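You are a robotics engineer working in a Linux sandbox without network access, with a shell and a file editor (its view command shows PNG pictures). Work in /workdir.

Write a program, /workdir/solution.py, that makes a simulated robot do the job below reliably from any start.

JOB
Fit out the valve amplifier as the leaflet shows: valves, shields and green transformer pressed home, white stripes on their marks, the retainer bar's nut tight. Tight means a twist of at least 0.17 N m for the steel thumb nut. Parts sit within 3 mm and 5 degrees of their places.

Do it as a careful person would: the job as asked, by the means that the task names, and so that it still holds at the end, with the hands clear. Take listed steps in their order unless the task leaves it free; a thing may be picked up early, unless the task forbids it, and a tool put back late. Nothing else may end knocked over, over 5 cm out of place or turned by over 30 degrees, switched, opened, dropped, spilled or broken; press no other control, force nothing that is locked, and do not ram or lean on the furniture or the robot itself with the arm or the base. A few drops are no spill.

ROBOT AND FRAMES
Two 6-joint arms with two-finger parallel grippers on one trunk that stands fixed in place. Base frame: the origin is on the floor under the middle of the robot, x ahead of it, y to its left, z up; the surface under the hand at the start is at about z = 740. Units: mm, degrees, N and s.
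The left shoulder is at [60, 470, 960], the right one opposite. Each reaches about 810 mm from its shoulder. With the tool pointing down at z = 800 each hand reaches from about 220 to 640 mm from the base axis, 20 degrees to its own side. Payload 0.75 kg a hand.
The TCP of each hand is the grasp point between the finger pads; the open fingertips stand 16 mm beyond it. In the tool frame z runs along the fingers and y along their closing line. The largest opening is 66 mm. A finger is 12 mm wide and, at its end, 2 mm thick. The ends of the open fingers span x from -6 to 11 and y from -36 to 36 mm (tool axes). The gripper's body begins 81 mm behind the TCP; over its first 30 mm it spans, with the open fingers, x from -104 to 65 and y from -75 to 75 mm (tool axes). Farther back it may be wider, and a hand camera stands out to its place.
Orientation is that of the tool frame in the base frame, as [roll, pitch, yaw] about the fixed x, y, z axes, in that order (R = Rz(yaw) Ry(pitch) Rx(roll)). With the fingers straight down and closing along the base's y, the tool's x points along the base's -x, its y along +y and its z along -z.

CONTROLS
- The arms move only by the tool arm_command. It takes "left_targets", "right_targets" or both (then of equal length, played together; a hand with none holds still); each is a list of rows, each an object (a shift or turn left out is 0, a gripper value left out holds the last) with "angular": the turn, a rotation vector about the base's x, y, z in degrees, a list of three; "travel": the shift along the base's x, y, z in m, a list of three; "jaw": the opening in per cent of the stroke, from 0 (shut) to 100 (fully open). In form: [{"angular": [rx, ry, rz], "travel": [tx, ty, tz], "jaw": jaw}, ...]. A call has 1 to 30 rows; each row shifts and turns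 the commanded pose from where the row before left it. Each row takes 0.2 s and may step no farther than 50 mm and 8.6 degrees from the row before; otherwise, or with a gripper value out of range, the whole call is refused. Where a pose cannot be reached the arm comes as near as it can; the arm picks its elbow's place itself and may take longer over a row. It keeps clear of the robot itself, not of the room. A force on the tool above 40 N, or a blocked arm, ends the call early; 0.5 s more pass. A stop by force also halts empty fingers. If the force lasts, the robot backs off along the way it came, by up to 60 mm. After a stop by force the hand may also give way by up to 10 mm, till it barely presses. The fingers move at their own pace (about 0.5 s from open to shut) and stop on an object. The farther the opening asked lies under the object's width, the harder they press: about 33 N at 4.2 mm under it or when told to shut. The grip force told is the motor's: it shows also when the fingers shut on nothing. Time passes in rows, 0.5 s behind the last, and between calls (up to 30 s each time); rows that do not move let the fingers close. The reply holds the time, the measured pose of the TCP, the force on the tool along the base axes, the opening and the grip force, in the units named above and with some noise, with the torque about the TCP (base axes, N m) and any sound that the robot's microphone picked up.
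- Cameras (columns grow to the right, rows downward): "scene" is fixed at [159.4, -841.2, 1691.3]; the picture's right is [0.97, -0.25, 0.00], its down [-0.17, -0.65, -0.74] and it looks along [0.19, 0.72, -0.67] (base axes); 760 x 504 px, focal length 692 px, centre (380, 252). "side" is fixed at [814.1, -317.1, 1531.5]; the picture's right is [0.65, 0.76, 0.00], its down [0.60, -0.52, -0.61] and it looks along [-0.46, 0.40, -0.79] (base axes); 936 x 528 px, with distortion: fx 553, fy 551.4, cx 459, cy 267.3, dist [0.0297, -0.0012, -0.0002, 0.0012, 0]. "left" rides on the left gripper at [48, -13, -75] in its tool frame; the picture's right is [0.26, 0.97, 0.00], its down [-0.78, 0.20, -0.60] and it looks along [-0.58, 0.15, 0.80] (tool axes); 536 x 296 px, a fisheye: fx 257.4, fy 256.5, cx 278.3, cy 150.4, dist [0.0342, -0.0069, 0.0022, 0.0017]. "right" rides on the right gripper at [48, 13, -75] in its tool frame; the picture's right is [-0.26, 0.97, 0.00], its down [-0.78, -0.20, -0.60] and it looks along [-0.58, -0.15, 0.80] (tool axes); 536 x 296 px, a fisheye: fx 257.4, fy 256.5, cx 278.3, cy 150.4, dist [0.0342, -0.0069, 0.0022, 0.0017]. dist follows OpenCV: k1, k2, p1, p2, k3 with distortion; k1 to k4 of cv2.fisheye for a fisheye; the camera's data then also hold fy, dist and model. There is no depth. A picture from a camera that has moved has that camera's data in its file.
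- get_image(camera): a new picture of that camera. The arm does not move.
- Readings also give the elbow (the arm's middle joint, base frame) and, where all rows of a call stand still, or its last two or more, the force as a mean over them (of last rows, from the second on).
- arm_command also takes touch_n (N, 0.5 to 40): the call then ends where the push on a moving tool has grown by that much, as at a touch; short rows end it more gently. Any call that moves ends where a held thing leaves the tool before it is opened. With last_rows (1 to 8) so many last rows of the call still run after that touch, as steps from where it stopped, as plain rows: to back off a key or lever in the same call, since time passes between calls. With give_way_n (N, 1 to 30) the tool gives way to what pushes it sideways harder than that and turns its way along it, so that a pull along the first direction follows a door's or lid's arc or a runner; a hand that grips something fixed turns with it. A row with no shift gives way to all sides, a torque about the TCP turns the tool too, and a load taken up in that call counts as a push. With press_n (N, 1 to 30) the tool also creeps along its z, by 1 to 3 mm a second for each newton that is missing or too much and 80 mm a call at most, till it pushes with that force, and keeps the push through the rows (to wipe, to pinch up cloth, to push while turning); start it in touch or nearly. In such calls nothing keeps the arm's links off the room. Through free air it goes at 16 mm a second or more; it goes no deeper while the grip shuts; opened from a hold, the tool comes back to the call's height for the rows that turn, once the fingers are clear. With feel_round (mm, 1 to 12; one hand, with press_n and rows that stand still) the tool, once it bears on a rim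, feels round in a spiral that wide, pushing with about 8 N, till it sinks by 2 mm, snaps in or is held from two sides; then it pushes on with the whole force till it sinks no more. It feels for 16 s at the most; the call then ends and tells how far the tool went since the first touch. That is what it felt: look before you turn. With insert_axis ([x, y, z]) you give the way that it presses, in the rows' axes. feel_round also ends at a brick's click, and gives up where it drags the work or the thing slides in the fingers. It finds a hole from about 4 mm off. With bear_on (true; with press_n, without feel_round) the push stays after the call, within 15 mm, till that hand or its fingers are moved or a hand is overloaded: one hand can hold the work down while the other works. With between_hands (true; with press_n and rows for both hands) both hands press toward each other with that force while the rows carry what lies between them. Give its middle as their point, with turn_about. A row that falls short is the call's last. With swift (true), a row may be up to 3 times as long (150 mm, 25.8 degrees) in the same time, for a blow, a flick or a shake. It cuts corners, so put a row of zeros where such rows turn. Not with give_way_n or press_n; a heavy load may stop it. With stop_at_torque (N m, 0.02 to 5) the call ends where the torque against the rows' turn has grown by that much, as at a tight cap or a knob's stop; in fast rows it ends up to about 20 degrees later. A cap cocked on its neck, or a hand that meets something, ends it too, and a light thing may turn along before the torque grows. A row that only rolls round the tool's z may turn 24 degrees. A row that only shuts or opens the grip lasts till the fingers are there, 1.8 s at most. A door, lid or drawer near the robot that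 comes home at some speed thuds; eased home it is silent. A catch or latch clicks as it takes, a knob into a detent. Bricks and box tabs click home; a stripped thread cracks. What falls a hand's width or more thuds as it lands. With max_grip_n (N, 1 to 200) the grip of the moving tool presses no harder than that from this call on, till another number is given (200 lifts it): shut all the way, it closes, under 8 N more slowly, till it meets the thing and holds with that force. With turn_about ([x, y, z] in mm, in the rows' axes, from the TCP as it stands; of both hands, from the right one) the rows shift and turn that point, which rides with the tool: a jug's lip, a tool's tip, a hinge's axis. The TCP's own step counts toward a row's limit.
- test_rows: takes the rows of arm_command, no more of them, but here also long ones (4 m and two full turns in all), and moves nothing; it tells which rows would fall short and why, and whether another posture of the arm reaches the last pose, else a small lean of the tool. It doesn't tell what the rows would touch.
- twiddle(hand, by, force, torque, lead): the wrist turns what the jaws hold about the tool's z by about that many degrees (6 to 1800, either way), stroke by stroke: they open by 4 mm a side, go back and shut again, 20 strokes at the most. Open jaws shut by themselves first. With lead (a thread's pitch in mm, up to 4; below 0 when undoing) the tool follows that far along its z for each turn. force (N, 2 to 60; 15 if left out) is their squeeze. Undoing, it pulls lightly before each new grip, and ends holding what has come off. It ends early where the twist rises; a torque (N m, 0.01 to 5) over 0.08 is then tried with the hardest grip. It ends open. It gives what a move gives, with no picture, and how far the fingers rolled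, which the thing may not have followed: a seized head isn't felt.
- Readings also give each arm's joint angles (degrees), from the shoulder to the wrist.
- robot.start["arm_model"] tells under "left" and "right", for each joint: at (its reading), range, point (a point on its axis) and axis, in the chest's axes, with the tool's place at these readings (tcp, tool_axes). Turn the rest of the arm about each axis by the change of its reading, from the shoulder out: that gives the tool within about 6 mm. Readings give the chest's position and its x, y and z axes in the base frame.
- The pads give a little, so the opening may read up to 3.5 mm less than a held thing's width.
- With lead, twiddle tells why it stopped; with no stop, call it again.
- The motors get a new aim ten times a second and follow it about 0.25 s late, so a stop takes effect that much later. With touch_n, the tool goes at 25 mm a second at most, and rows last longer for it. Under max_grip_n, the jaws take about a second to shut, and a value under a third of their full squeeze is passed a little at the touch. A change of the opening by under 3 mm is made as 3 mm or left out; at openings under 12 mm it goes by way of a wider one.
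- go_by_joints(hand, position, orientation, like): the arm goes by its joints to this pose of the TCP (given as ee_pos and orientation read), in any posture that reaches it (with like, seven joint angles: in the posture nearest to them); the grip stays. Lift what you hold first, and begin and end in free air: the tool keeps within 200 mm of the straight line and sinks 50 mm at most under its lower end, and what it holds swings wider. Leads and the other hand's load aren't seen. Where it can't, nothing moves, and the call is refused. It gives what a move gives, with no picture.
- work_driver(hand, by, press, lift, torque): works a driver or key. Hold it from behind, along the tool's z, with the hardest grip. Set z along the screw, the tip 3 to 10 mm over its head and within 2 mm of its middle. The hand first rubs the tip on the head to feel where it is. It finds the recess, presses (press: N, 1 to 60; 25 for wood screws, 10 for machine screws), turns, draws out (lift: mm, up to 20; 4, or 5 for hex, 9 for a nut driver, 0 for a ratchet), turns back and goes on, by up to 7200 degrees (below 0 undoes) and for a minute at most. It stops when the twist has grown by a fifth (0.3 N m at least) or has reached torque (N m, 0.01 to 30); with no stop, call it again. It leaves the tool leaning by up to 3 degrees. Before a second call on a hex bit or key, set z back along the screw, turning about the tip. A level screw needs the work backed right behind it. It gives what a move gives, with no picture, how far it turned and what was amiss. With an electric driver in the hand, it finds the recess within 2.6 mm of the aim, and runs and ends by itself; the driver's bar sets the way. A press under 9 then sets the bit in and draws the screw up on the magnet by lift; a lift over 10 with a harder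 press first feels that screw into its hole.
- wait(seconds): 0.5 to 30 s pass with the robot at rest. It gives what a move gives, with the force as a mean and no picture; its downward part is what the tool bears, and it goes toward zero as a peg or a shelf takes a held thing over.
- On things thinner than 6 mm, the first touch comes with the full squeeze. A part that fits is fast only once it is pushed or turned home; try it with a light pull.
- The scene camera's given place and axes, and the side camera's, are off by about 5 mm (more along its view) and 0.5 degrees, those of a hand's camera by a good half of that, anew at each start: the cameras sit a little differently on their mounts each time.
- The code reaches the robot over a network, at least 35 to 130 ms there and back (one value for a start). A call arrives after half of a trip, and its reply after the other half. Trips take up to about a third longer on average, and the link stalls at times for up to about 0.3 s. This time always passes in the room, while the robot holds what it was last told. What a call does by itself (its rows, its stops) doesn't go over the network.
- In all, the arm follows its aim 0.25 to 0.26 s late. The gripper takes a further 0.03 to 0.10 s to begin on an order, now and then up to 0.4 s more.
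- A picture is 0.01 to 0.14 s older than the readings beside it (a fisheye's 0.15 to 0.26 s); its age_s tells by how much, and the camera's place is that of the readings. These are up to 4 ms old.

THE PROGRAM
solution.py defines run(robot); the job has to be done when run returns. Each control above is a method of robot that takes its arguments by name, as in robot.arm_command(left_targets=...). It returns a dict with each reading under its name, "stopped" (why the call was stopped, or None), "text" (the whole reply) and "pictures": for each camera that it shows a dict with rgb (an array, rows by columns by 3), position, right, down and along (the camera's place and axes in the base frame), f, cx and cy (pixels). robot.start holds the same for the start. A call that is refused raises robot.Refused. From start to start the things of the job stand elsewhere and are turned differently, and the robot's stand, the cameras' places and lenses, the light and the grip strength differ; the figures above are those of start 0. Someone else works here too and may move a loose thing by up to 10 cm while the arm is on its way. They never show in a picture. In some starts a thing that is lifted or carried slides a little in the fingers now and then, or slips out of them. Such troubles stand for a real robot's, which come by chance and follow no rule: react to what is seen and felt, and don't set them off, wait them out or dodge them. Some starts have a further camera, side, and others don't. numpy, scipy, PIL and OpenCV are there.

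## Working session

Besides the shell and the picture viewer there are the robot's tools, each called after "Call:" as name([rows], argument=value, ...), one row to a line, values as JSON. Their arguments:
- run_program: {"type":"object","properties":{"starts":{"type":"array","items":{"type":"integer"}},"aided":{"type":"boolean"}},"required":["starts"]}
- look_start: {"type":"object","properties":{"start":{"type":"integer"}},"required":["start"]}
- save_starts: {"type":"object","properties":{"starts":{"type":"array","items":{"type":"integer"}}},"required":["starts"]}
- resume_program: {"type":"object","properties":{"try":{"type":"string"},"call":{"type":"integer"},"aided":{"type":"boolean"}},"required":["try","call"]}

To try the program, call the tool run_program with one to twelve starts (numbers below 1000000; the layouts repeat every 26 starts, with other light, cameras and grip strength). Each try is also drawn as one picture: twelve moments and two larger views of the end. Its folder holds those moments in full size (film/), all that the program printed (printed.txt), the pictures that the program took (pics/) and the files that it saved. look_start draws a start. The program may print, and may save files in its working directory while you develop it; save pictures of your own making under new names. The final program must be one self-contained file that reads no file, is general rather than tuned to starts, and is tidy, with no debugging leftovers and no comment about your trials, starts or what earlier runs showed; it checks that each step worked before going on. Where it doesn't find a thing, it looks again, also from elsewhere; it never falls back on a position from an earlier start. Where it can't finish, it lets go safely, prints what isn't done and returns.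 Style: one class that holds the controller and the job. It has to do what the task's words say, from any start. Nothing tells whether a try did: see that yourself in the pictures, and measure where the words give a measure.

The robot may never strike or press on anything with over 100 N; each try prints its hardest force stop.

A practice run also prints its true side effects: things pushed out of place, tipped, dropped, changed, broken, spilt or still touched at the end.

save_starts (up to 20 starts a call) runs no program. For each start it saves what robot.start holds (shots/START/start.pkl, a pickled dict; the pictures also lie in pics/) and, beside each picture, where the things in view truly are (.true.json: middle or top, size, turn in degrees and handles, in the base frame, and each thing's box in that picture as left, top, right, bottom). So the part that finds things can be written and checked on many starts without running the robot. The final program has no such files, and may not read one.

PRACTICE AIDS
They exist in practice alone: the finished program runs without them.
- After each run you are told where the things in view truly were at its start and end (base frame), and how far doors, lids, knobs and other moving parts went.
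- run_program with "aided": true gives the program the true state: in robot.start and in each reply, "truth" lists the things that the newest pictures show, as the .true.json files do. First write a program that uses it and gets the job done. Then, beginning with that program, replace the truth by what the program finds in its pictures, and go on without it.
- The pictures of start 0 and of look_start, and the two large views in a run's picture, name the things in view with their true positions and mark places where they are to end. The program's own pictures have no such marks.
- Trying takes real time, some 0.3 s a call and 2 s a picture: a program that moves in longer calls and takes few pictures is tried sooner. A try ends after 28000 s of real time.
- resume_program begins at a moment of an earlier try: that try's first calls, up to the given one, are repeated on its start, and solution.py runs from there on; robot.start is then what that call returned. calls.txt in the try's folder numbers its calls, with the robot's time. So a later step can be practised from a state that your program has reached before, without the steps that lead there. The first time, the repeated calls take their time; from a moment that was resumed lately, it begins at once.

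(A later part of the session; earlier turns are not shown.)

Call:
run_program(starts=[0,1,2,3,4,5,7,8], aided=true)

```text
start 0: the program ran to its end; ended at 1485 s after 959 calls; force stops 1, the hardest at 40 N; side effects: none; picture: runs/044_start0/film.png
truly, at the start (base frame, mm): valve amplifier middle [461.0, 57.0, 822.0], turned -93.0 degrees; retainer bar middle [317.0, -125.0, 756.0], turned -80.0 degrees; large valve middle [610.0, -66.0, 787.0], turned -35.0 degrees; large valve middle [622.0, -154.0, 787.0], turned 85.0 degrees; small valve middle [604.0, -13.0, 768.0], turned -164.0 degrees; small valve middle [271.0, -24.0, 768.0], turned -52.0 degrees; small valve middle [561.0, -206.0, 768.0], turned 65.0 degrees; green transformer middle [393.0, -161.0, 781.0], turned -65.0 degrees; valve shield middle [309.0, 85.0, 773.0], turned 87.0 degrees; valve shield middle [326.0, 140.0, 773.0], turned -177.0 degrees; valve shield middle [342.0, 202.0, 773.0], turned 31.0 degrees; steel thumb nut middle [263.0, 230.0, 747.0], turned -92.0 degrees; orange block middle [410.0, 263.0, 765.0], turned -94.0 degrees; short cream block middle [330.0, 263.0, 752.0], turned -90.0 degrees; wooden rest middle [317.0, -125.0, 746.0], turned 10.0 degrees; teal block middle [410.0, 337.0, 777.0], turned -98.0 degrees
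truly, at the end (base frame, mm): valve amplifier middle [461.0, 57.0, 822.0], turned -93.0 degrees; retainer bar middle [499.0, 18.0, 888.0], turned -93.0 degrees; large valve middle [497.0, -19.0, 840.0], turned -93.0 degrees; large valve middle [501.0, 55.0, 840.0], turned -94.0 degrees; small valve middle [418.0, 33.0, 824.0], turned 151.0 degrees; small valve middle [423.0, 137.0, 824.0], turned 29.0 degrees; small valve middle [420.0, 85.0, 824.0], turned 47.0 degrees; green transformer middle [415.0, -21.0, 823.0], turned -92.0 degrees; valve shield middle [420.0, 85.0, 823.0], turned 46.0 degrees; valve shield middle [423.0, 137.0, 823.0], turned 157.0 degrees; valve shield middle [418.0, 33.0, 823.0], turned 91.0 degrees; steel thumb nut middle [499.0, 18.0, 899.0], turned -40.0 degrees; teal block middle [410.0, 337.0, 777.0], turned -98.0 degrees; tall brown block middle [490.0, 337.0, 790.0], turned -97.0 degrees; short cream block middle [330.0, 337.0, 752.0], turned -97.0 degrees; dowelled board middle [480.0, 480.0, 755.0], turned -90.0 degrees
 #825 regrip(8) 84 gap 24.5
  #826 swivel(1) -84.0 turn -126.9 off [-0.7,-0.6,0.1] Tz 0.17
  #833 touch_down(1) [-1.3,-0.1,-2.4]
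  #835 regrip(9) 84 gap 24.2
  #836 swivel(1) -84.0 turn 148.9 off [-0.7,-0.5,0.4] Tz 0.19
  #845 settle(1) MISS [-0.5,1.5,2.1]
  #848 regrip(12) 84 gap 23.8
  #849 swivel(1) -84.0 turn 64.9 off [-0.3,0.4,0.3] Tz 0.15
  #856 touch_down(1) [-2.4,1.2,-3.2]
  #860 regrip(11) 84 gap 23.0
  #861 swivel(1) -84.0 turn -19.1 off [-0.5,-0.7,0.] Tz -0.09
  #871 regrip(10) 84 gap 23.2
  #872 swivel(1) -84.0 turn -102.9 off [-0.6,0.,0.2] Tz 0.12
  #881 regrip(9) 84 gap 23.5
  #882 swivel(1) -84.0 turn 173.1 off [-0.3,-0.9,-0.] Tz 0.13
  #891 regrip(9) 84 gap 23.5
  #892 swivel(1) -84.0 turn 88.7 off [-0.8,-0.1,0.2] Tz 0.18
  #901 regrip(9) 84 gap 23.2
  #902 swivel(1) -84.0 turn 4.9 off [-0.4,-1.2,0.1] Tz 0.18
  #910 settle(1) MISS [-1.,1.1,-1.9]
  #913 regrip(11) 84 gap 23.2
  #914 swivel(1) -84.0 turn -78.9 off [-0.4,-0.4,0.1] Tz 0.15
  #923 regrip(9) 84 gap 23.5
  #924 swivel(1) -84.0 turn -161.8 off [-0.3,-0.8,-0.1] Tz 0.43
  #935 settle(3) MISS [-1.2,-0.6,-1.8]
  #936 regrip(12) 80 gap 24.5
  swivel raised: the left arm was stopped: stopped in row 17 (left hand): the torque grew by the amount asked; the commanded pose is now the measured one
  #937 stroke(1) STOP stopped in row 17 (left hand): the torque grew by the amount asked; the commanded pose is now the measured one turned -82 -84.0 turn 116.1 off [-0.5,0.5,-0.7] Tz -0.17
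  #944 settle(1) MISS [1.2,-0.8,2.6]
  #948 settle(4) MISS [-1.2,0.9,-1.]
  #949 regrip(12) 84 gap 24.0
  swivel raised: the left arm was stopped: stopped in row 9 (left hand): the torque grew by the amount asked; the commanded pose is now the measured one
  #950 stroke(1) STOP stopped in row 9 (left hand): the torque grew by the amount asked; the commanded pose is now the measured one turned -37 -84.0 turn 79.1 off [0.1,-0.3,-1.1] Tz -0.20
  swivel raised: the left arm was stopped: stopped in row 3 (left hand): the torque grew by the amount asked; the commanded pose is now the measured one
  #951 stroke(1) STOP stopped in row 3 (left hand): the torque grew by the amount asked; the commanded pose is now the measured one turned -1 -48.0 turn 77.7 off [-0.6,0.4,-1.2] Tz -0.03
  #954 advance(330) state vaam:822/-93 reba:888/-93 lava:840/-93 lava:840/-94 smva:824 smva:824 smva:824 grtr:823/-92 vash:823 vash:823 vash:823 stnu:899
dump m16 call 954 t 1477.6
END {('shield', (-26.0, -41.0)): 1} left [] real 2278 cpu 108

start 1: the program ran to its end; ended at 287 s after 146 calls; force stops 0; side effects: none; picture: runs/044_start1/film.png
truly, at the start (base frame, mm): valve amplifier middle [495.0, 150.0, 822.0], turned 76.0 degrees; retainer bar middle [312.0, -110.0, 756.0], turned -100.0 degrees; large valve middle [468.0, -111.0, 798.0], turned -125.0 degrees; large valve middle [543.0, -111.0, 798.0], turned -40.0 degrees; small valve middle [356.0, 67.0, 768.0], turned 139.0 degrees; small valve middle [377.0, -154.0, 768.0], turned 110.0 degrees; small valve middle [555.0, 6.0, 751.0], turned -25.0 degrees; green transformer middle [614.0, -61.0, 770.0], turned 165.0 degrees; valve shield middle [304.0, 124.0, 773.0], turned -176.0 degrees; valve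 shield middle [309.0, 38.0, 773.0], turned -170.0 degrees; valve shield middle [304.0, 202.0, 773.0], turned -27.0 degrees; steel thumb nut middle [359.0, 255.0, 747.0], turned -136.0 degrees; orange block middle [410.0, 313.0, 765.0], turned -94.0 degrees; orange block middle [490.0, 313.0, 765.0], turned -88.0 degrees; tall brown block middle [490.0, 387.0, 790.0], turned -97.0 degrees; teal block middle [410.0, 387.0, 777.0], turned -98.0 degrees
truly, at the end (base frame, mm): valve amplifier middle [495.0, 150.0, 822.0], turned 76.0 degrees; retainer bar middle [312.0, -110.0, 756.0], turned -100.0 degrees; large valve middle [468.0, -111.0, 798.0], turned -125.0 degrees; large valve middle [543.0, -111.0, 798.0], turned -40.0 degrees; small valve middle [529.0, 115.0, 824.0], turned 35.0 degrees; small valve middle [516.0, 64.0, 824.0], turned 75.0 degrees; small valve middle [555.0, 6.0, 751.0], turned -25.0 degrees; green transformer middle [614.0, -61.0, 770.0], turned 165.0 degrees; valve shield middle [304.0, 124.0, 773.0], turned -176.0 degrees; valve shield middle [309.0, 38.0, 773.0], turned -170.0 degrees; valve shield middle [304.0, 202.0, 773.0], turned -27.0 degrees; steel thumb nut middle [359.0, 255.0, 747.0], turned -136.0 degrees; teal block middle [410.0, 387.0, 777.0], turned -98.0 degrees; tall brown block middle [490.0, 387.0, 790.0], turned -97.0 degrees; short cream block middle [330.0, 387.0, 752.0], turned -97.0 degrees; open mixer middle [475.0, -490.0, 770.0], turned -90.0 degrees
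 hand can take the small valve to its place
dump m3 call 142 t 251.3
  #142 next_move(0) ==== small (26.0, -41.0): small at [546.,-12.,750.] left merit -20.8 lean 65 head 65 h 45 aside [280.,-6.,740.] t 251
  advance raised: neither hand can take the small valve to its place
small valve: neither hand can take the small valve to its place
dump m4 call 142 t 251.3
  #142 next_move(0) ==== small (26.0, -41.0): small at [546.,-12.,750.] left merit -20.8 lean 65 head 65 h 45 aside [280.,-6.,740.] t 251
  advance raised: neither hand can take the small valve to its place
small valve: neither hand can take the small valve to its place
dump m5 call 142 t 251.3
  #142 next_move(0) ==== green (80.0, -41.0): green at [617.,-54.,740.] right merit -4.1 lean -35 head -125 h 54 aside [280.,-6.,740.] t 251
  advance raised: neither hand can take the green transformer to its place
green transformer: neither hand can take the green transformer to its place
dump m6 call 142 t 251.3
  #142 next_move(0) ==== green (80.0, -41.0): green at [617.,-54.,740.] right merit -4.1 lean -35 head -125 h 54 aside [280.,-6.,740.] t 251
  advance raised: neither hand can take the green transformer to its place
green transformer: neither hand can take the green transformer to its place
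dump m7 call 142 t 251.3
  #142 next_move(0) ==== green (80.0, -41.0): green at [617.,-54.,740.] right merit -4.1 lean -35 head -125 h 54 aside [280.,-6.,740.] t 251
  advance raised: neither hand can take the green transformer to its place
green transformer: neither hand can take the green transformer to its place
Traceback (most recent call last):
  File "solution.py", line 2202, in run
    F.work()
    ~~~~~~^^
  File "solution.py", line 1900, in work
    self.advance(*step)
    ~~~~~~~~~~~~^^^^^^^
  File "solution.py", line 2105, in g
    n = getattr(self.robot, 'n', 0); st = before(self, *a, **k) if before else None
                                          ~~~~~~^^^^^^^^^^^^^^^
  File "solution.py", line 2160, in pre
    if sum(F.failures.values()) > Log.cap: raise RuntimeError('cap')
                                           ^^^^^^^^^^^^^^^^^^^^^^^^^
RuntimeError: cap
dump m8 call 142 t 251.3
END {('small', (26.0, -41.0)): 3, ('green', (80.0, -41.0)): 3} left [('small', (26.0, -41.0)), ('green', (80.0, -41.0)), ('large', (0.0, 41.0)), ('large', (74.0, 41.0)), ('shield', (26.0, -41.0)), ('shield', (-78.0, -41.0)), ('shield', (-26.0, -41.0)), ('bar', (37.0, 41.0)), ('nut', (37.0, 41.0))] real 612 cpu 127

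start 2: the program ran to its end; ended at 1189 s after 786 calls; force stops 0; side effects: none; picture: runs/044_start2/film.png
truly, at the start (base frame, mm): valve amplifier middle [445.0, 156.0, 822.0], turned -89.0 degrees; retainer bar middle [312.0, -29.0, 756.0], turned -100.0 degrees; large valve middle [493.0, -62.0, 798.0], turned -127.0 degrees; large valve middle [568.0, -65.0, 798.0], turned -42.0 degrees; small valve middle [294.0, 184.0, 768.0], turned -124.0 degrees; small valve middle [376.0, -21.0, 768.0], turned 171.0 degrees; small valve middle [267.0, -33.0, 768.0], turned -159.0 degrees; green transformer middle [559.0, 168.0, 770.0], turned 176.0 degrees; valve shield middle [325.0, 134.0, 773.0], turned -92.0 degrees; valve shield middle [273.0, 99.0, 773.0], turned 140.0 degrees; valve shield middle [607.0, 78.0, 773.0], turned 80.0 degrees; steel thumb nut middle [427.0, 303.0, 747.0], turned -64.0 degrees; tall brown block middle [490.0, 437.0, 790.0], turned -97.0 degrees; orange block middle [410.0, 363.0, 765.0], turned -94.0 degrees; tall brown block middle [570.0, 363.0, 790.0], turned -86.0 degrees; orange block middle [490.0, 363.0, 765.0], turned -88.0 degrees
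truly, at the end (base frame, mm): valve amplifier middle [444.0, 156.0, 822.0], turned -89.0 degrees; retainer bar middle [312.0, -29.0, 756.0], turned -100.0 degrees; large valve middle [484.0, 157.0, 840.0], turned -90.0 degrees; large valve middle [485.0, 83.0, 840.0], turned -90.0 degrees; small valve middle [402.0, 182.0, 824.0], turned -162.0 degrees; small valve middle [403.0, 130.0, 824.0], turned 90.0 degrees; small valve middle [402.0, 234.0, 824.0], turned -53.0 degrees; green transformer middle [403.0, 76.0, 823.0], turned -90.0 degrees; valve shield middle [333.0, 122.0, 773.0], turned -136.0 degrees; valve shield middle [402.0, 234.0, 823.0], turned -109.0 degrees; valve shield middle [402.0, 182.0, 823.0], turned 137.0 degrees; steel thumb nut middle [281.0, 168.0, 747.0], turned -75.0 degrees; teal block middle [410.0, 437.0, 777.0], turned -98.0 degrees; tall brown block middle [490.0, 437.0, 790.0], turned -97.0 degrees; orange block middle [410.0, 363.0, 765.0], turned -94.0 degrees; short cream block middle [330.0, 437.0, 752.0], turned -97.0 degrees
22 touch_down(0) [0.,0.2,-2.1]
   HEARD 726 ['heard: snap']
  #726 press(4) True [-0.2,0.4,-3.2]
  #729 advance(40) state vaam:822/-89 lava:840/-90 lava:840/-90 smva:824 smva:824 smva:824 grtr:823/-90 vash:823 vash:823
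dump m22 call 729 t 1108.5
  #729 next_move(0) ==== shield (26.0, -41.0): shield at [323.,127.,739.] left merit 8.9 lean 15 head -15 h 45 aside None t 1108
  #732 confirm(0) v0 score 1.08 moved [-0.9,0.2,1.1] z 740.0 tilt [0.1,0.1]
  #740 confirm(0) v1 score 1.16 moved [-0.4,0.1,0.] z 740.0 tilt [0.4,-0.]
  #743 inspect(1) v2 share 0.97/0.97 change [0.1,-0.,0.7,0.7,-0.] gap 27.1
  #745 inspect(1) v3 share 0.44/0.91 change [-0.1,0.4,0.8,-1.4,0.1] gap 27.0 SLIP [-1.1,-0.1,4.1]
  #745 sight_again(0) fit 0.91 share 0.67 n 85 off [-0.8,0.6,0.4] [0.,0.5,0.] | true-est (tool x,y,z) [-0.6,1.1,1.1] tilt 9 est [8.4,2.4]
  #747 inspect(1) v4 share 0.91/0.91 change [-0.1,-0.6,0.3,-0.4,0.1] gap 27.0
  #747 sight_again(0) fit 0.91 share 0.65 n 168 off [-0.7,0.4,0.1] [0.2,0.6,-0.2] | true-est (tool x,y,z) [-0.3,2.4,1.5] tilt 1 est [0.,0.6]
  #754 aim_over(6) [1.2,-0.5,3.2]
  #755 touch_down(1) [-1.3,-0.2,-1.5]
   HEARD 762 ['heard: pop']
   SUSPECTS [('small', (26.0, -41.0))]
  #763 touch_down(3) [1.4,-2.1,7.5]
  #766 seek(3) True [-0.7,-0.6,-3.3]
  #768 touch_down(2) [-0.5,-0.6,0.]
  advance raised: a small valve popped out under its shield
shield: a small valve popped out under its shield
  #770 inspect(1) v5 share 0.98/0.98 change [-0.,-0.3,0.3,-0.8,0.] gap 27.0
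Traceback (most recent call last):
  File "solution.py", line 2202, in run
    F.work()
    ~~~~~~^^
  File "solution.py", line 1900, in work
    self.advance(*step)
    ~~~~~~~~~~~~^^^^^^^
  File "solution.py", line 2105, in g
    n = getattr(self.robot, 'n', 0); st = before(self, *a, **k) if before else None
                                          ~~~~~~^^^^^^^^^^^^^^^
  File "solution.py", line 2160, in pre
    if sum(F.failures.values()) > Log.cap: raise RuntimeError('cap')
                                           ^^^^^^^^^^^^^^^^^^^^^^^^^
RuntimeError: cap
dump m23 call 770 t 1165.5
  #772 inspect(1) v6 share 0.84/0.82 change [0.1,-0.5,0.4,-0.7,0.] gap 27.0
  #774 inspect(1) v7 share 0.84/0.86 change [-0.1,0.5,-1.8,-0.3,-0.2] gap 27.0
  #779 touch_down(4) [5.4,-7.7,11.2]
END {('small', (-78.0, -41.0)): 1, ('shield', (26.0, -41.0)): 4, ('shield', (-26.0, -41.0)): 1} left [('small', (26.0, -41.0)), ('shield', (26.0, -41.0)), ('bar', (37.0, 41.0)), ('nut', (37.0, 41.0))] real 1919 cpu 128

start 3: the program ran to its end; ended at 998 s after 679 calls; force stops 0; side effects: none; picture: runs/044_start3/film.png
truly, at the start (base frame, mm): valve amplifier middle [502.0, 114.0, 822.0], turned -89.0 degrees; retainer bar middle [335.0, -82.0, 756.0], turned -85.0 degrees; large valve middle [310.0, 113.0, 787.0], turned -59.0 degrees; large valve middle [341.0, -179.0, 787.0], turned 89.0 degrees; small valve middle [651.0, -103.0, 768.0], turned 14.0 degrees; small valve middle [640.0, 157.0, 782.0], turned 90.0 degrees; small valve middle [678.0, -163.0, 768.0], turned 33.0 degrees; green transformer middle [656.0, -10.0, 770.0], turned -88.0 degrees; valve shield middle [348.0, 191.0, 773.0], turned 162.0 degrees; valve shield middle [363.0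, 247.0, 773.0], turned 140.0 degrees; valve shield middle [370.0, 15.0, 773.0], turned 42.0 degrees; steel thumb nut middle [635.0, 158.0, 747.0], turned 36.0 degrees; wooden rest middle [335.0, -82.0, 746.0], turned 5.0 degrees; valve rack middle [518.0, -81.0, 751.0], turned -90.0 degrees; short cream block middle [380.0, 313.0, 752.0], turned -90.0 degrees; orange block middle [460.0, 313.0, 765.0], turned -94.0 degrees
truly, at the end (base frame, mm): valve amplifier middle [502.0, 114.0, 822.0], turned -89.0 degrees; retainer bar middle [542.0, 78.0, 888.0], turned -88.0 degrees; large valve middle [542.0, 114.0, 840.0], turned -91.0 degrees; large valve middle [543.0, 40.0, 840.0], turned -93.0 degrees; small valve middle [459.0, 139.0, 824.0], turned 120.0 degrees; small valve middle [459.0, 191.0, 824.0], turned 77.0 degrees; small valve middle [460.0, 87.0, 824.0], turned -61.0 degrees; green transformer middle [461.0, 33.0, 823.0], turned -92.0 degrees; valve shield middle [459.0, 191.0, 823.0], turned 73.0 degrees; valve shield middle [459.0, 139.0, 823.0], turned 165.0 degrees; valve shield middle [460.0, 87.0, 823.0], turned -46.0 degrees; steel thumb nut middle [635.0, 158.0, 747.0], turned 36.0 degrees; teal block middle [460.0, 387.0, 777.0], turned -98.0 degrees; short cream block middle [380.0, 387.0, 752.0], turned -97.0 degrees; tall brown block middle [540.0, 387.0, 790.0], turned -97.0 degrees; orange block middle [460.0, 313.0, 765.0], turned -94.0 degrees
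824 smva:824 smva:824 grtr:823/-92 vash:823 vash:823 vash:823
dump m14 call 619 t 921.5
  #675 look_again(56) nut[635.,163.,740.]0.96
  #675 next_move(0) ==== nut (37.0, 41.0): nut at [635.,163.,740.] left merit -11.4 lean 20 head -52 h 17 aside [328.,3.,740.] t 985
  advance raised: neither hand can take the thumb nut to its place
thumb nut: neither hand can take the thumb nut to its place
dump m15 call 675 t 985.4
  #675 next_move(0) ==== nut (37.0, 41.0): nut at [635.,163.,740.] left merit -11.4 lean 20 head -52 h 17 aside [328.,3.,740.] t 985
  advance raised: neither hand can take the thumb nut to its place
thumb nut: neither hand can take the thumb nut to its place
dump m16 call 675 t 985.4
  #675 next_move(0) ==== nut (37.0, 41.0): nut at [635.,163.,740.] left merit -11.4 lean 20 head -52 h 17 aside [328.,3.,740.] t 985
  advance raised: neither hand can take the thumb nut to its place
thumb nut: neither hand can take the thumb nut to its place
dump m17 call 675 t 985.4
  #675 next_move(0) ==== nut (37.0, 41.0): nut at [635.,163.,740.] left merit -11.4 lean 20 head -52 h 17 aside [328.,3.,740.] t 985
  advance raised: neither hand can take the thumb nut to its place
thumb nut: neither hand can take the thumb nut to its place
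dump m18 call 675 t 985.4
  #675 next_move(0) ==== nut (37.0, 41.0): nut at [635.,163.,740.] left merit -11.4 lean 20 head -52 h 17 aside [328.,3.,740.] t 985
  advance raised: neither hand can take the thumb nut to its place
thumb nut: neither hand can take the thumb nut to its place
dump m19 call 675 t 985.4
  #675 next_move(0) ==== nut (37.0, 41.0): nut at [635.,163.,740.] left merit -11.4 lean 20 head -52 h 17 aside [328.,3.,740.] t 985
  advance raised: neither hand can take the thumb nut to its place
thumb nut: neither hand can take the thumb nut to its place
Traceback (most recent call last):
  File "solution.py", line 2202, in run
    F.work()
    ~~~~~~^^
  File "solution.py", line 1900, in work
    self.advance(*step)
    ~~~~~~~~~~~~^^^^^^^
  File "solution.py", line 2105, in g
    n = getattr(self.robot, 'n', 0); st = before(self, *a, **k) if before else None
                                          ~~~~~~^^^^^^^^^^^^^^^
  File "solution.py", line 2160, in pre
    if sum(F.failures.values()) > Log.cap: raise RuntimeError('cap')
                                           ^^^^^^^^^^^^^^^^^^^^^^^^^
RuntimeError: cap
dump m20 call 675 t 985.4
END {('nut', (37.0, 41.0)): 6} left [('nut', (37.0, 41.0))] real 1669 cpu 120

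start 4: the program ran to its end; ended at 845 s after 493 calls; force stops 0; side effects: none; picture: runs/044_start4/film.png
truly, at the start (base frame, mm): valve amplifier middle [443.0, 32.0, 822.0], turned -89.0 degrees; retainer bar middle [311.0, -213.0, 756.0], turned -95.0 degrees; large valve middle [577.0, -50.0, 787.0], turned -12.0 degrees; large valve middle [623.0, -200.0, 787.0], turned -35.0 degrees; small valve middle [573.0, 5.0, 768.0], turned -175.0 degrees; small valve middle [323.0, -129.0, 750.0], turned -164.0 degrees; small valve middle [269.0, -30.0, 768.0], turned 47.0 degrees; green transformer middle [390.0, -205.0, 781.0], turned -69.0 degrees; valve shield middle [338.0, -73.0, 773.0], turned 17.0 degrees; valve shield middle [306.0, 76.0, 773.0], turned -37.0 degrees; valve shield middle [318.0, 21.0, 773.0], turned 84.0 degrees; steel thumb nut middle [285.0, -86.0, 747.0], turned 180.0 degrees; orange block middle [410.0, 213.0, 765.0], turned -94.0 degrees; short cream block middle [330.0, 213.0, 752.0], turned -90.0 degrees; teal block middle [410.0, 287.0, 777.0], turned -98.0 degrees; orange block middle [490.0, 213.0, 765.0], turned -88.0 degrees
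truly, at the end (base frame, mm): valve amplifier middle [443.0, 32.0, 822.0], turned -89.0 degrees; retainer bar middle [310.0, -213.0, 756.0], turned -95.0 degrees; large valve middle [483.0, 33.0, 840.0], turned -85.0 degrees; large valve middle [484.0, -41.0, 840.0], turned -89.0 degrees; small valve middle [400.0, 57.0, 824.0], turned 173.0 degrees; small valve middle [277.0, -51.0, 754.0], turned 29.0 degrees; small valve middle [401.0, 5.0, 824.0], turned -167.0 degrees; green transformer middle [402.0, -49.0, 823.0], turned -89.0 degrees; valve shield middle [338.0, -73.0, 773.0], turned 17.0 degrees; valve shield middle [306.0, 76.0, 773.0], turned -37.0 degrees; valve shield middle [318.0, 21.0, 773.0], turned 84.0 degrees; steel thumb nut middle [285.0, -86.0, 747.0], turned 180.0 degrees; teal block middle [410.0, 287.0, 777.0], turned -98.0 degrees; teal block middle [410.0, 573.0, 777.0], turned -89.0 degrees; tall brown block middle [490.0, 287.0, 790.0], turned -97.0 degrees; dowelled board middle [480.0, 430.0, 755.0], turned -90.0 degrees
86 n 89 off [2.1,1.7,0.1] [0.5,-0.7,-0.1] | true-est (tool x,y,z) [2.,-1.6,-0.7] tilt 12 est [-11.6,3.2]
  #448 inspect(1) v4 share 0.60/0.60 change [-0.1,0.1,0.1,-0.3,0.] gap 31.3
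  #448 sight_again(0) fit 0.60 share 0.62 n 110 off [0.5,2.3,-1.6] [0.,0.4,0.7] | true-est (tool x,y,z) [3.8,-0.9,-2.4] tilt 1 est [0.6,-0.5]
  #451 aim_over(1) [1.4,0.5,6.5]
  #454 touch_down(3) [-0.2,1.,7.2]
  #460 seek(6) True [-1.1,-3.7,-3.9]
  #463 touch_down(3) [0.3,0.5,4.7]
  #464 inspect(1) v5 share 0.60/0.63 change [0.1,0.3,-0.4,0.5,-0.1] gap 31.3
  #464 read_stripe(0) doubt 0.9 dir -111.7 true (-112.0, 2)
  #465 swivel(1) -54.0 turn 11.8 off [-0.6,1.1,-0.4] Tz 0.09
  #477 regrip(12) 24 gap 31.3
  #478 swivel(1) -11.8 turn 0.1 off [-0.4,-0.,0.1] Tz 0.08
  #479 inspect(1) v6 share 0.63/0.74 change [-0.4,0.2,-0.,0.3,0.1] gap 31.3
  #479 read_stripe(0) doubt 1.1 dir -177.5 true (-178.0, 0)
  #481 touch_down(2) [0.9,2.2,1.9]
   HEARD 485 ['heard: snap']
  #485 press(4) True [-0.8,0.7,-1.8]
  #488 advance(59) state vaam:822/-89 lava:840/-85 lava:840/-89 smva:824 smva:824 grtr:823/-89
dump m12 call 488 t 814.9
  #488 next_move(0) ==== small (-78.0, -41.0): small at [287.,-75.,753.] left merit -5.5 lean 75 head -253 h 28 aside None t 815
  advance raised: neither hand can take the small valve to its place
small valve: neither hand can take the small valve to its place
dump m13 call 489 t 829.2
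  #489 next_move(0) ==== small (-78.0, -41.0): small at [287.,-75.,753.] left merit -5.5 lean 75 head -253 h 28 aside None t 829
  advance raised: neither hand can take the small valve to its place
small valve: neither hand can take the small valve to its place
Traceback (most recent call last):
  File "solution.py", line 2202, in run
    F.work()
    ~~~~~~^^
  File "solution.py", line 1900, in work
    self.advance(*step)
    ~~~~~~~~~~~~^^^^^^^
  File "solution.py", line 2105, in g
    n = getattr(self.robot, 'n', 0); st = before(self, *a, **k) if before else None
                                          ~~~~~~^^^^^^^^^^^^^^^
  File "solution.py", line 2160, in pre
    if sum(F.failures.values()) > Log.cap: raise RuntimeError('cap')
                                           ^^^^^^^^^^^^^^^^^^^^^^^^^
RuntimeError: cap
dump m14 call 489 t 829.2
END {('small', (-78.0, -41.0)): 5, ('green', (80.0, -41.0)): 1} left [('small', (-78.0, -41.0)), ('shield', (26.0, -41.0)), ('shield', (-26.0, -41.0)), ('shield', (-78.0, -41.0)), ('bar', (37.0, 41.0)), ('nut', (37.0, 41.0))] real 1409 cpu 206

start 5: the program ran to its end; ended at 1145 s after 773 calls; force stops 0; side effects: none; picture: runs/044_start5/film.png
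truly, at the start (base frame, mm): valve amplifier middle [471.0, -9.0, 822.0], turned 88.0 degrees; retainer bar middle [302.0, -235.0, 756.0], turned -93.0 degrees; large valve middle [259.0, -131.0, 787.0], turned -158.0 degrees; large valve middle [321.0, -64.0, 787.0], turned -115.0 degrees; small valve middle [355.0, -124.0, 782.0], turned 151.0 degrees; small valve middle [345.0, -204.0, 768.0], turned 36.0 degrees; small valve middle [591.0, -159.0, 768.0], turned -48.0 degrees; green transformer middle [393.0, -261.0, 781.0], turned -65.0 degrees; valve shield middle [278.0, -7.0, 773.0], turned -10.0 degrees; valve shield middle [275.0, 159.0, 773.0], turned 63.0 degrees; valve shield middle [330.0, 54.0, 773.0], turned 132.0 degrees; steel thumb nut middle [351.0, -121.0, 747.0], turned 106.0 degrees; short cream block middle [330.0, 163.0, 752.0], turned -90.0 degrees; orange block middle [410.0, 163.0, 765.0], turned -94.0 degrees; teal block middle [410.0, 237.0, 777.0], turned -98.0 degrees; short cream block middle [330.0, 237.0, 752.0], turned -97.0 degrees
truly, at the end (base frame, mm): valve amplifier middle [471.0, -9.0, 822.0], turned 88.0 degrees; retainer bar middle [302.0, -235.0, 756.0], turned -93.0 degrees; large valve middle [434.0, 66.0, 840.0], turned 87.0 degrees; large valve middle [431.0, -8.0, 840.0], turned 83.0 degrees; small valve middle [512.0, -37.0, 824.0], turned 154.0 degrees; small valve middle [510.0, -89.0, 824.0], turned 122.0 degrees; small valve middle [514.0, 15.0, 824.0], turned -25.0 degrees; green transformer middle [516.0, 69.0, 823.0], turned 88.0 degrees; valve shield middle [514.0, 15.0, 823.0], turned -38.0 degrees; valve shield middle [512.0, -37.0, 823.0], turned 54.0 degrees; valve shield middle [309.0,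 -124.0, 754.0], turned 97.0 degrees; steel thumb nut middle [352.0, -120.0, 747.0], turned 107.0 degrees; teal block middle [410.0, 523.0, 777.0], turned -89.0 degrees; short cream block middle [330.0, 523.0, 752.0], turned -93.0 degrees; mixer faceplate middle [465.0, -425.0, 751.0], turned -88.0 degrees; dowelled board middle [480.0, 380.0, 755.0], turned -90.0 degrees
.6,0.3,0.8] tilt 0 est [0.1,0.2]
  #566 aim_over(3) [1.3,0.3,3.9]
  #568 touch_down(2) [-0.4,0.4,-0.6]
  #574 touch_down(3) [0.7,2.3,6.6]
  #575 seek(1) True [1.,1.6,-6.2]
  #576 touch_down(1) [0.4,1.,-0.4]
   HEARD 578 ['heard: snap']
  #578 press(2) True [0.5,0.,-3.]
  #581 advance(36) state vaam:822/88 lava:840/87 lava:840/83 smva:824 smva:824 smva:824 grtr:823/88 vash:823 vash:823
dump m13 call 581 t 902.2
  #581 next_move(0) ==== shield (-78.0, -41.0): shield at [341.,-120.,743.] right merit 9.4 lean 15 head 15 h 32 aside None t 902
  #584 confirm(0) v0 score 0.28 moved [0.,0.,0.] z 743.0 tilt [0.,0.]
  advance raised: a shield is not where it was
shield: a shield is not where it was
dump m14 call 585 t 911.6
  #657 confirm(0) v28 score 1.02 moved [0.2,0.1,1.] z 752.5 tilt [0.2,-0.7]
  #657 look_again(72) bar[299.,-234.,753.]1.02 nut[349.,-119.,740.]1.09
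  next_move raised: it is not to be seen
  advance raised: it is not to be seen
shield: it is not to be seen
dump m15 call 657 t 1005.3
  #713 confirm(0) v12 score 1.04 moved [-0.7,-0.3,-0.9] z 751.6 tilt [0.2,-1.]
  #713 confirm(0) v20 score 1.05 moved [-0.3,0.3,0.2] z 739.9 tilt [0.1,-0.]
  #713 look_again(56) bar[298.,-235.,752.]1.04 nut[349.,-119.,740.]1.05
  next_move raised: it is not to be seen
  advance raised: it is not to be seen
shield: it is not to be seen
dump m16 call 713 t 1072.9
  #769 confirm(0) v20 score 1.09 moved [0.3,0.4,0.4] z 751.9 tilt [0.3,-1.2]
  #769 confirm(0) v21 score 1.06 moved [0.3,0.2,-0.3] z 739.6 tilt [0.1,-0.1]
  #769 look_again(56) bar[299.,-234.,752.]1.09 nut[349.,-119.,740.]1.06
  next_move raised: it is not to be seen
  advance raised: it is not to be seen
shield: it is not to be seen
Traceback (most recent call last):
  File "solution.py", line 2202, in run
    F.work()
    ~~~~~~^^
  File "solution.py", line 1900, in work
    self.advance(*step)
    ~~~~~~~~~~~~^^^^^^^
  File "solution.py", line 2105, in g
    n = getattr(self.robot, 'n', 0); st = before(self, *a, **k) if before else None
                                          ~~~~~~^^^^^^^^^^^^^^^
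  File "solution.py", line 2160, in pre
    if sum(F.failures.values()) > Log.cap: raise RuntimeError('cap')
                                           ^^^^^^^^^^^^^^^^^^^^^^^^^
RuntimeError: cap
dump m17 call 769 t 1139.2
END {('small', (-26.0, -41.0)): 1, ('shield', (26.0, -41.0)): 1, ('shield', (-78.0, -41.0)): 4} left [('shield', (-78.0, -41.0)), ('bar', (37.0, 41.0)), ('nut', (37.0, 41.0))] real 1887 cpu 97

start 7: the program ran to its end; ended at 1590 s after 991 calls; force stops 0; side effects: none; picture: runs/044_start7/film.png
truly, at the start (base frame, mm): valve amplifier middle [483.0, 169.0, 822.0], turned 170.0 degrees; retainer bar middle [290.0, -72.0, 756.0], turned -93.0 degrees; large valve middle [333.0, 33.0, 787.0], turned 1.0 degrees; large valve middle [611.0, -95.0, 787.0], turned 159.0 degrees; small valve middle [299.0, -174.0, 768.0], turned -128.0 degrees; small valve middle [286.0, 40.0, 768.0], turned 45.0 degrees; small valve middle [321.0, 139.0, 768.0], turned 172.0 degrees; green transformer middle [383.0, -124.0, 781.0], turned -63.0 degrees; valve shield middle [312.0, 264.0, 773.0], turned 1.0 degrees; valve shield middle [581.0, 10.0, 773.0], turned -50.0 degrees; valve shield middle [418.0, 15.0, 773.0], turned 97.0 degrees; steel thumb nut middle [282.0, 16.0, 747.0], turned 136.0 degrees; wooden rest middle [290.0, -72.0, 746.0], turned -3.0 degrees; valve rack middle [456.0, -91.0, 751.0], turned -88.0 degrees; mixer faceplate middle [465.0, -275.0, 751.0], turned -88.0 degrees; short cream block middle [330.0, 313.0, 752.0], turned -90.0 degrees
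truly, at the end (base frame, mm): valve amplifier middle [478.0, 168.0, 822.0], turned 168.0 degrees; retainer bar middle [433.0, 137.0, 888.0], turned -13.0 degrees; large valve middle [470.0, 129.0, 840.0], turned 165.0 degrees; large valve middle [397.0, 145.0, 840.0], turned 168.0 degrees; small valve middle [563.0, 193.0, 824.0], turned -150.0 degrees; small valve middle [462.0, 215.0, 824.0], turned -83.0 degrees; small valve middle [513.0, 204.0, 824.0], turned -65.0 degrees; green transformer middle [409.0, 227.0, 823.0], turned 172.0 degrees; valve shield middle [513.0, 204.0, 823.0], turned -20.0 degrees; valve shield middle [462.0, 215.0, 823.0], turned -102.0 degrees; valve shield middle [563.0, 193.0, 823.0], turned 96.0 degrees; steel thumb nut middle [433.0, 137.0, 899.0], turned 76.0 degrees; teal block middle [410.0, 387.0, 777.0], turned -98.0 degrees; tall brown block middle [490.0, 387.0, 790.0], turned -97.0 degrees; short cream block middle [330.0, 387.0, 752.0], turned -97.0 degrees; orange block middle [410.0, 313.0, 765.0], turned -94.0 degrees
est (tool x,y,z) [-1.,-0.1,1.4] tilt 0 est [0.1,0.3]
  #827 aim_over(6) [0.2,-0.9,0.7]
  #830 touch_down(3) [0.7,0.1,-5.3]
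  #830 touch_down(0) [0.,0.,0.2]
  #832 swivel(2) -192.0 turn -35.4 off [-1.3,-1.7,-1.] Tz 0.04
  #842 regrip(10) 150 gap 23.9
  #843 swivel(1) -150.0 turn 174.6 off [-0.3,-1.2,-0.3] Tz 0.06
  #853 regrip(10) 150 gap 23.9
  #854 swivel(1) -150.0 turn 24.2 off [-0.2,-1.,-0.3] Tz 0.03
  #862 regrip(8) 150 gap 24.3
  #863 swivel(1) -150.0 turn -125.7 off [-0.2,-1.,-0.5] Tz 0.05
  #871 regrip(8) 150 gap 24.3
  #872 swivel(1) -150.0 turn 84.2 off [-0.2,-1.,-0.7] Tz 0.02
  #881 regrip(9) 150 gap 22.8
  #882 swivel(1) -150.0 turn -65.7 off [-0.4,-0.9,-0.1] Tz 0.05
  #891 regrip(9) 150 gap 24.3
  #892 swivel(1) -150.0 turn 144.1 off [-0.9,-0.6,-0.8] Tz -0.01
  #901 regrip(9) 150 gap 24.3
  #902 swivel(1) -150.0 turn -6.2 off [-0.9,-0.7,-0.3] Tz 0.09
  #912 regrip(10) 150 gap 23.2
  #913 swivel(1) -150.0 turn -156.1 off [-1.3,-0.7,-0.5] Tz 0.03
  #923 regrip(10) 150 gap 23.9
  #924 swivel(1) -150.0 turn 53.7 off [-0.3,-1.1,-0.5] Tz 0.00
  #932 regrip(8) 150 gap 24.3
  #933 swivel(1) -150.0 turn -96.1 off [-1.1,-0.9,-0.3] Tz 0.05
  #941 regrip(8) 150 gap 24.3
  #942 swivel(1) -150.0 turn 113.8 off [-1.2,-0.7,-0.6] Tz 0.03
  #952 regrip(10) 150 gap 22.8
  #953 swivel(1) -150.0 turn -36.5 off [-0.8,-0.9,-0.4] Tz 0.03
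  #960 settle(1) MISS [-1.5,-0.2,-1.5]
  #962 regrip(9) 150 gap 23.9
  #963 swivel(1) -150.0 turn 173.5 off [-1.,-0.9,-0.6] Tz 0.04
  #974 regrip(11) 150 gap 24.3
  swivel raised: the left arm was stopped: stopped in row 26 (left hand): the torque grew by the amount asked; the commanded pose is now the measured one
  #975 stroke(1) STOP stopped in row 26 (left hand): the torque grew by the amount asked; the commanded pose is now the measured one turned -139 -150.0 turn 34.8 off [3.5,-2.2,-0.1] Tz -0.38
  #982 regrip(7) 138 gap 22.8
  swivel raised: the left arm was stopped: stopped in row 3 (left hand): the torque grew by the amount asked; the commanded pose is now the measured one
  #983 stroke(1) STOP stopped in row 3 (left hand): the torque grew by the amount asked; the commanded pose is now the measured one turned -8 -150.0 turn 26.7 off [-4.6,-4.9,0.3] Tz -0.09
  #986 advance(181) state vaam:822/168 reba:888/-13 lava:840/165 lava:840/168 smva:824 smva:824 smva:824 grtr:823/172 vash:823 vash:823 vash:823 stnu:899
dump m23 call 986 t 1583.9
END {('shield', (26.0, -41.0)): 1, ('shield', (-26.0, -41.0)): 2} left [] real 2639 cpu 114

start 8: the program ran to its end; ended at 1766 s after 1104 calls; force stops 1, the hardest at 40 N; side effects: none; picture: runs/044_start8/film.png
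truly, at the start (base frame, mm): valve amplifier middle [519.0, 95.0, 822.0], turned 73.0 degrees; retainer bar middle [299.0, -119.0, 756.0], turned -102.0 degrees; large valve middle [462.0, -154.0, 798.0], turned -119.0 degrees; large valve middle [615.0, -150.0, 787.0], turned -179.0 degrees; small valve middle [285.0, -219.0, 768.0], turned 179.0 degrees; small valve middle [298.0, -21.0, 768.0], turned 35.0 degrees; small valve middle [355.0, -26.0, 768.0], turned 113.0 degrees; green transformer middle [388.0, -162.0, 781.0], turned -59.0 degrees; valve shield middle [353.0, 205.0, 773.0], turned -162.0 degrees; valve shield middle [373.0, 49.0, 773.0], turned 68.0 degrees; valve shield middle [283.0, 192.0, 773.0], turned -162.0 degrees; steel thumb nut middle [312.0, 125.0, 747.0], turned 171.0 degrees; valve rack middle [459.0, -124.0, 751.0], turned -84.0 degrees; wooden rest middle [299.0, -119.0, 746.0], turned -12.0 degrees; short cream block middle [330.0, 263.0, 752.0], turned -90.0 degrees; mixer faceplate middle [465.0, -325.0, 751.0], turned -88.0 degrees
truly, at the end (base frame, mm): valve amplifier middle [519.0, 95.0, 822.0], turned 73.0 degrees; retainer bar middle [492.0, 143.0, 888.0], turned -108.0 degrees; large valve middle [503.0, 178.0, 840.0], turned 73.0 degrees; large valve middle [481.0, 107.0, 840.0], turned 75.0 degrees; small valve middle [552.0, 58.0, 824.0], turned 110.0 degrees; small valve middle [567.0, 108.0, 824.0], turned 67.0 degrees; green transformer middle [583.0, 159.0, 823.0], turned 73.0 degrees; valve shield middle [536.0, 8.0, 823.0], turned 5.0 degrees; valve shield middle [552.0, 58.0, 823.0], turned 16.0 degrees; valve shield middle [567.0, 108.0, 823.0], turned -119.0 degrees; steel thumb nut middle [492.0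, 142.0, 899.0], turned 149.0 degrees; teal block middle [410.0, 337.0, 777.0], turned -98.0 degrees; tall brown block middle [490.0, 337.0, 790.0], turned -97.0 degrees; short cream block middle [330.0, 337.0, 752.0], turned -97.0 degrees; open mixer middle [475.0, -540.0, 770.0], turned -90.0 degrees; dowelled board middle [480.0, 480.0, 755.0], turned -90.0 degrees
959 settle(1) MISS [0.3,2.,-2.]
  #962 regrip(9) 150 gap 24.4
  #963 swivel(1) -150.0 turn 26.5 off [-0.7,-0.4,-0.3] Tz 0.04
  #972 regrip(9) 150 gap 24.4
  #973 swivel(1) -150.0 turn -123.2 off [-0.4,-0.5,-0.8] Tz 0.07
  #981 settle(1) MISS [-0.7,-0.,-1.8]
  #982 regrip(9) 150 gap 24.1
  #983 swivel(1) -150.0 turn 86.7 off [-0.3,-0.6,-0.4] Tz 0.05
  #992 regrip(9) 150 gap 22.9
  #993 swivel(1) -150.0 turn -63.4 off [-0.5,-0.5,-0.7] Tz 0.06
  #1002 regrip(9) 150 gap 24.1
  #1003 swivel(1) -150.0 turn 146.8 off [-0.8,-0.5,-0.] Tz 0.01
  #1010 regrip(7) 150 gap 24.4
  #1011 swivel(1) -150.0 turn -3.6 off [-0.5,-0.4,-0.3] Tz 0.06
  #1020 regrip(9) 150 gap 23.2
  #1021 swivel(1) -150.0 turn -153.3 off [-0.2,-0.4,-0.4] Tz 0.07
  #1030 regrip(9) 150 gap 24.1
  #1031 swivel(1) -150.0 turn 56.4 off [-0.1,-0.5,-0.5] Tz 0.05
  #1040 settle(2) MISS [-0.5,-1.1,0.5]
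  #1041 regrip(10) 150 gap 24.4
  #1042 swivel(1) -150.0 turn -93.3 off [-0.4,-0.7,-0.5] Tz 0.03
  #1049 regrip(7) 150 gap 22.9
  #1050 swivel(1) -150.0 turn 116.3 off [-1.,-0.2,-0.5] Tz 0.04
  #1057 regrip(7) 150 gap 24.4
  #1058 swivel(1) -150.0 turn -33.6 off [-0.7,-0.2,0.1] Tz 0.04
  #1065 regrip(7) 150 gap 24.4
  #1066 swivel(1) -150.0 turn 176.4 off [-0.7,-0.4,-0.6] Tz 0.04
  #1073 settle(1) MISS [-1.,0.8,0.8]
  #1074 regrip(8) 150 gap 22.9
  #1075 swivel(1) -150.0 turn 26.2 off [-0.7,-0.4,-0.4] Tz 0.02
  #1085 regrip(10) 150 gap 24.4
  #1086 swivel(1) -150.0 turn -123.7 off [-0.3,-0.6,-0.4] Tz 0.13
  #1094 regrip(8) 150 gap 24.4
  swivel raised: the left arm was stopped: stopped in row 5 (left hand): the torque grew by the amount asked; the commanded pose is now the measured one
  #1095 stroke(1) STOP stopped in row 5 (left hand): the torque grew by the amount asked; the commanded pose is now the measured one turned -24 -150.0 turn -147.6 off [-0.8,-0.4,-0.3] Tz -0.22
  swivel raised: the left arm was stopped: stopped in row 3 (left hand): the torque grew by the amount asked; the commanded pose is now the measured one
  #1096 stroke(1) STOP stopped in row 3 (left hand): the torque grew by the amount asked; the commanded pose is now the measured one turned -4 -100.0 turn -151.7 off [-0.5,-0.8,-0.4] Tz -0.45
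  #1099 advance(174) state vaam:822/73 reba:888/-108 lava:840/73 lava:840/75 smva:824 smva:824 smva:824 grtr:823/73 vash:823 vash:823 vash:823 stnu:899
dump m21 call 1099 t 1759.0
END {('green', (80.0, -41.0)): 2, ('small', (-78.0, -41.0)): 1, ('shield', (26.0, -41.0)): 2} left [] real 2833 cpu 90
```

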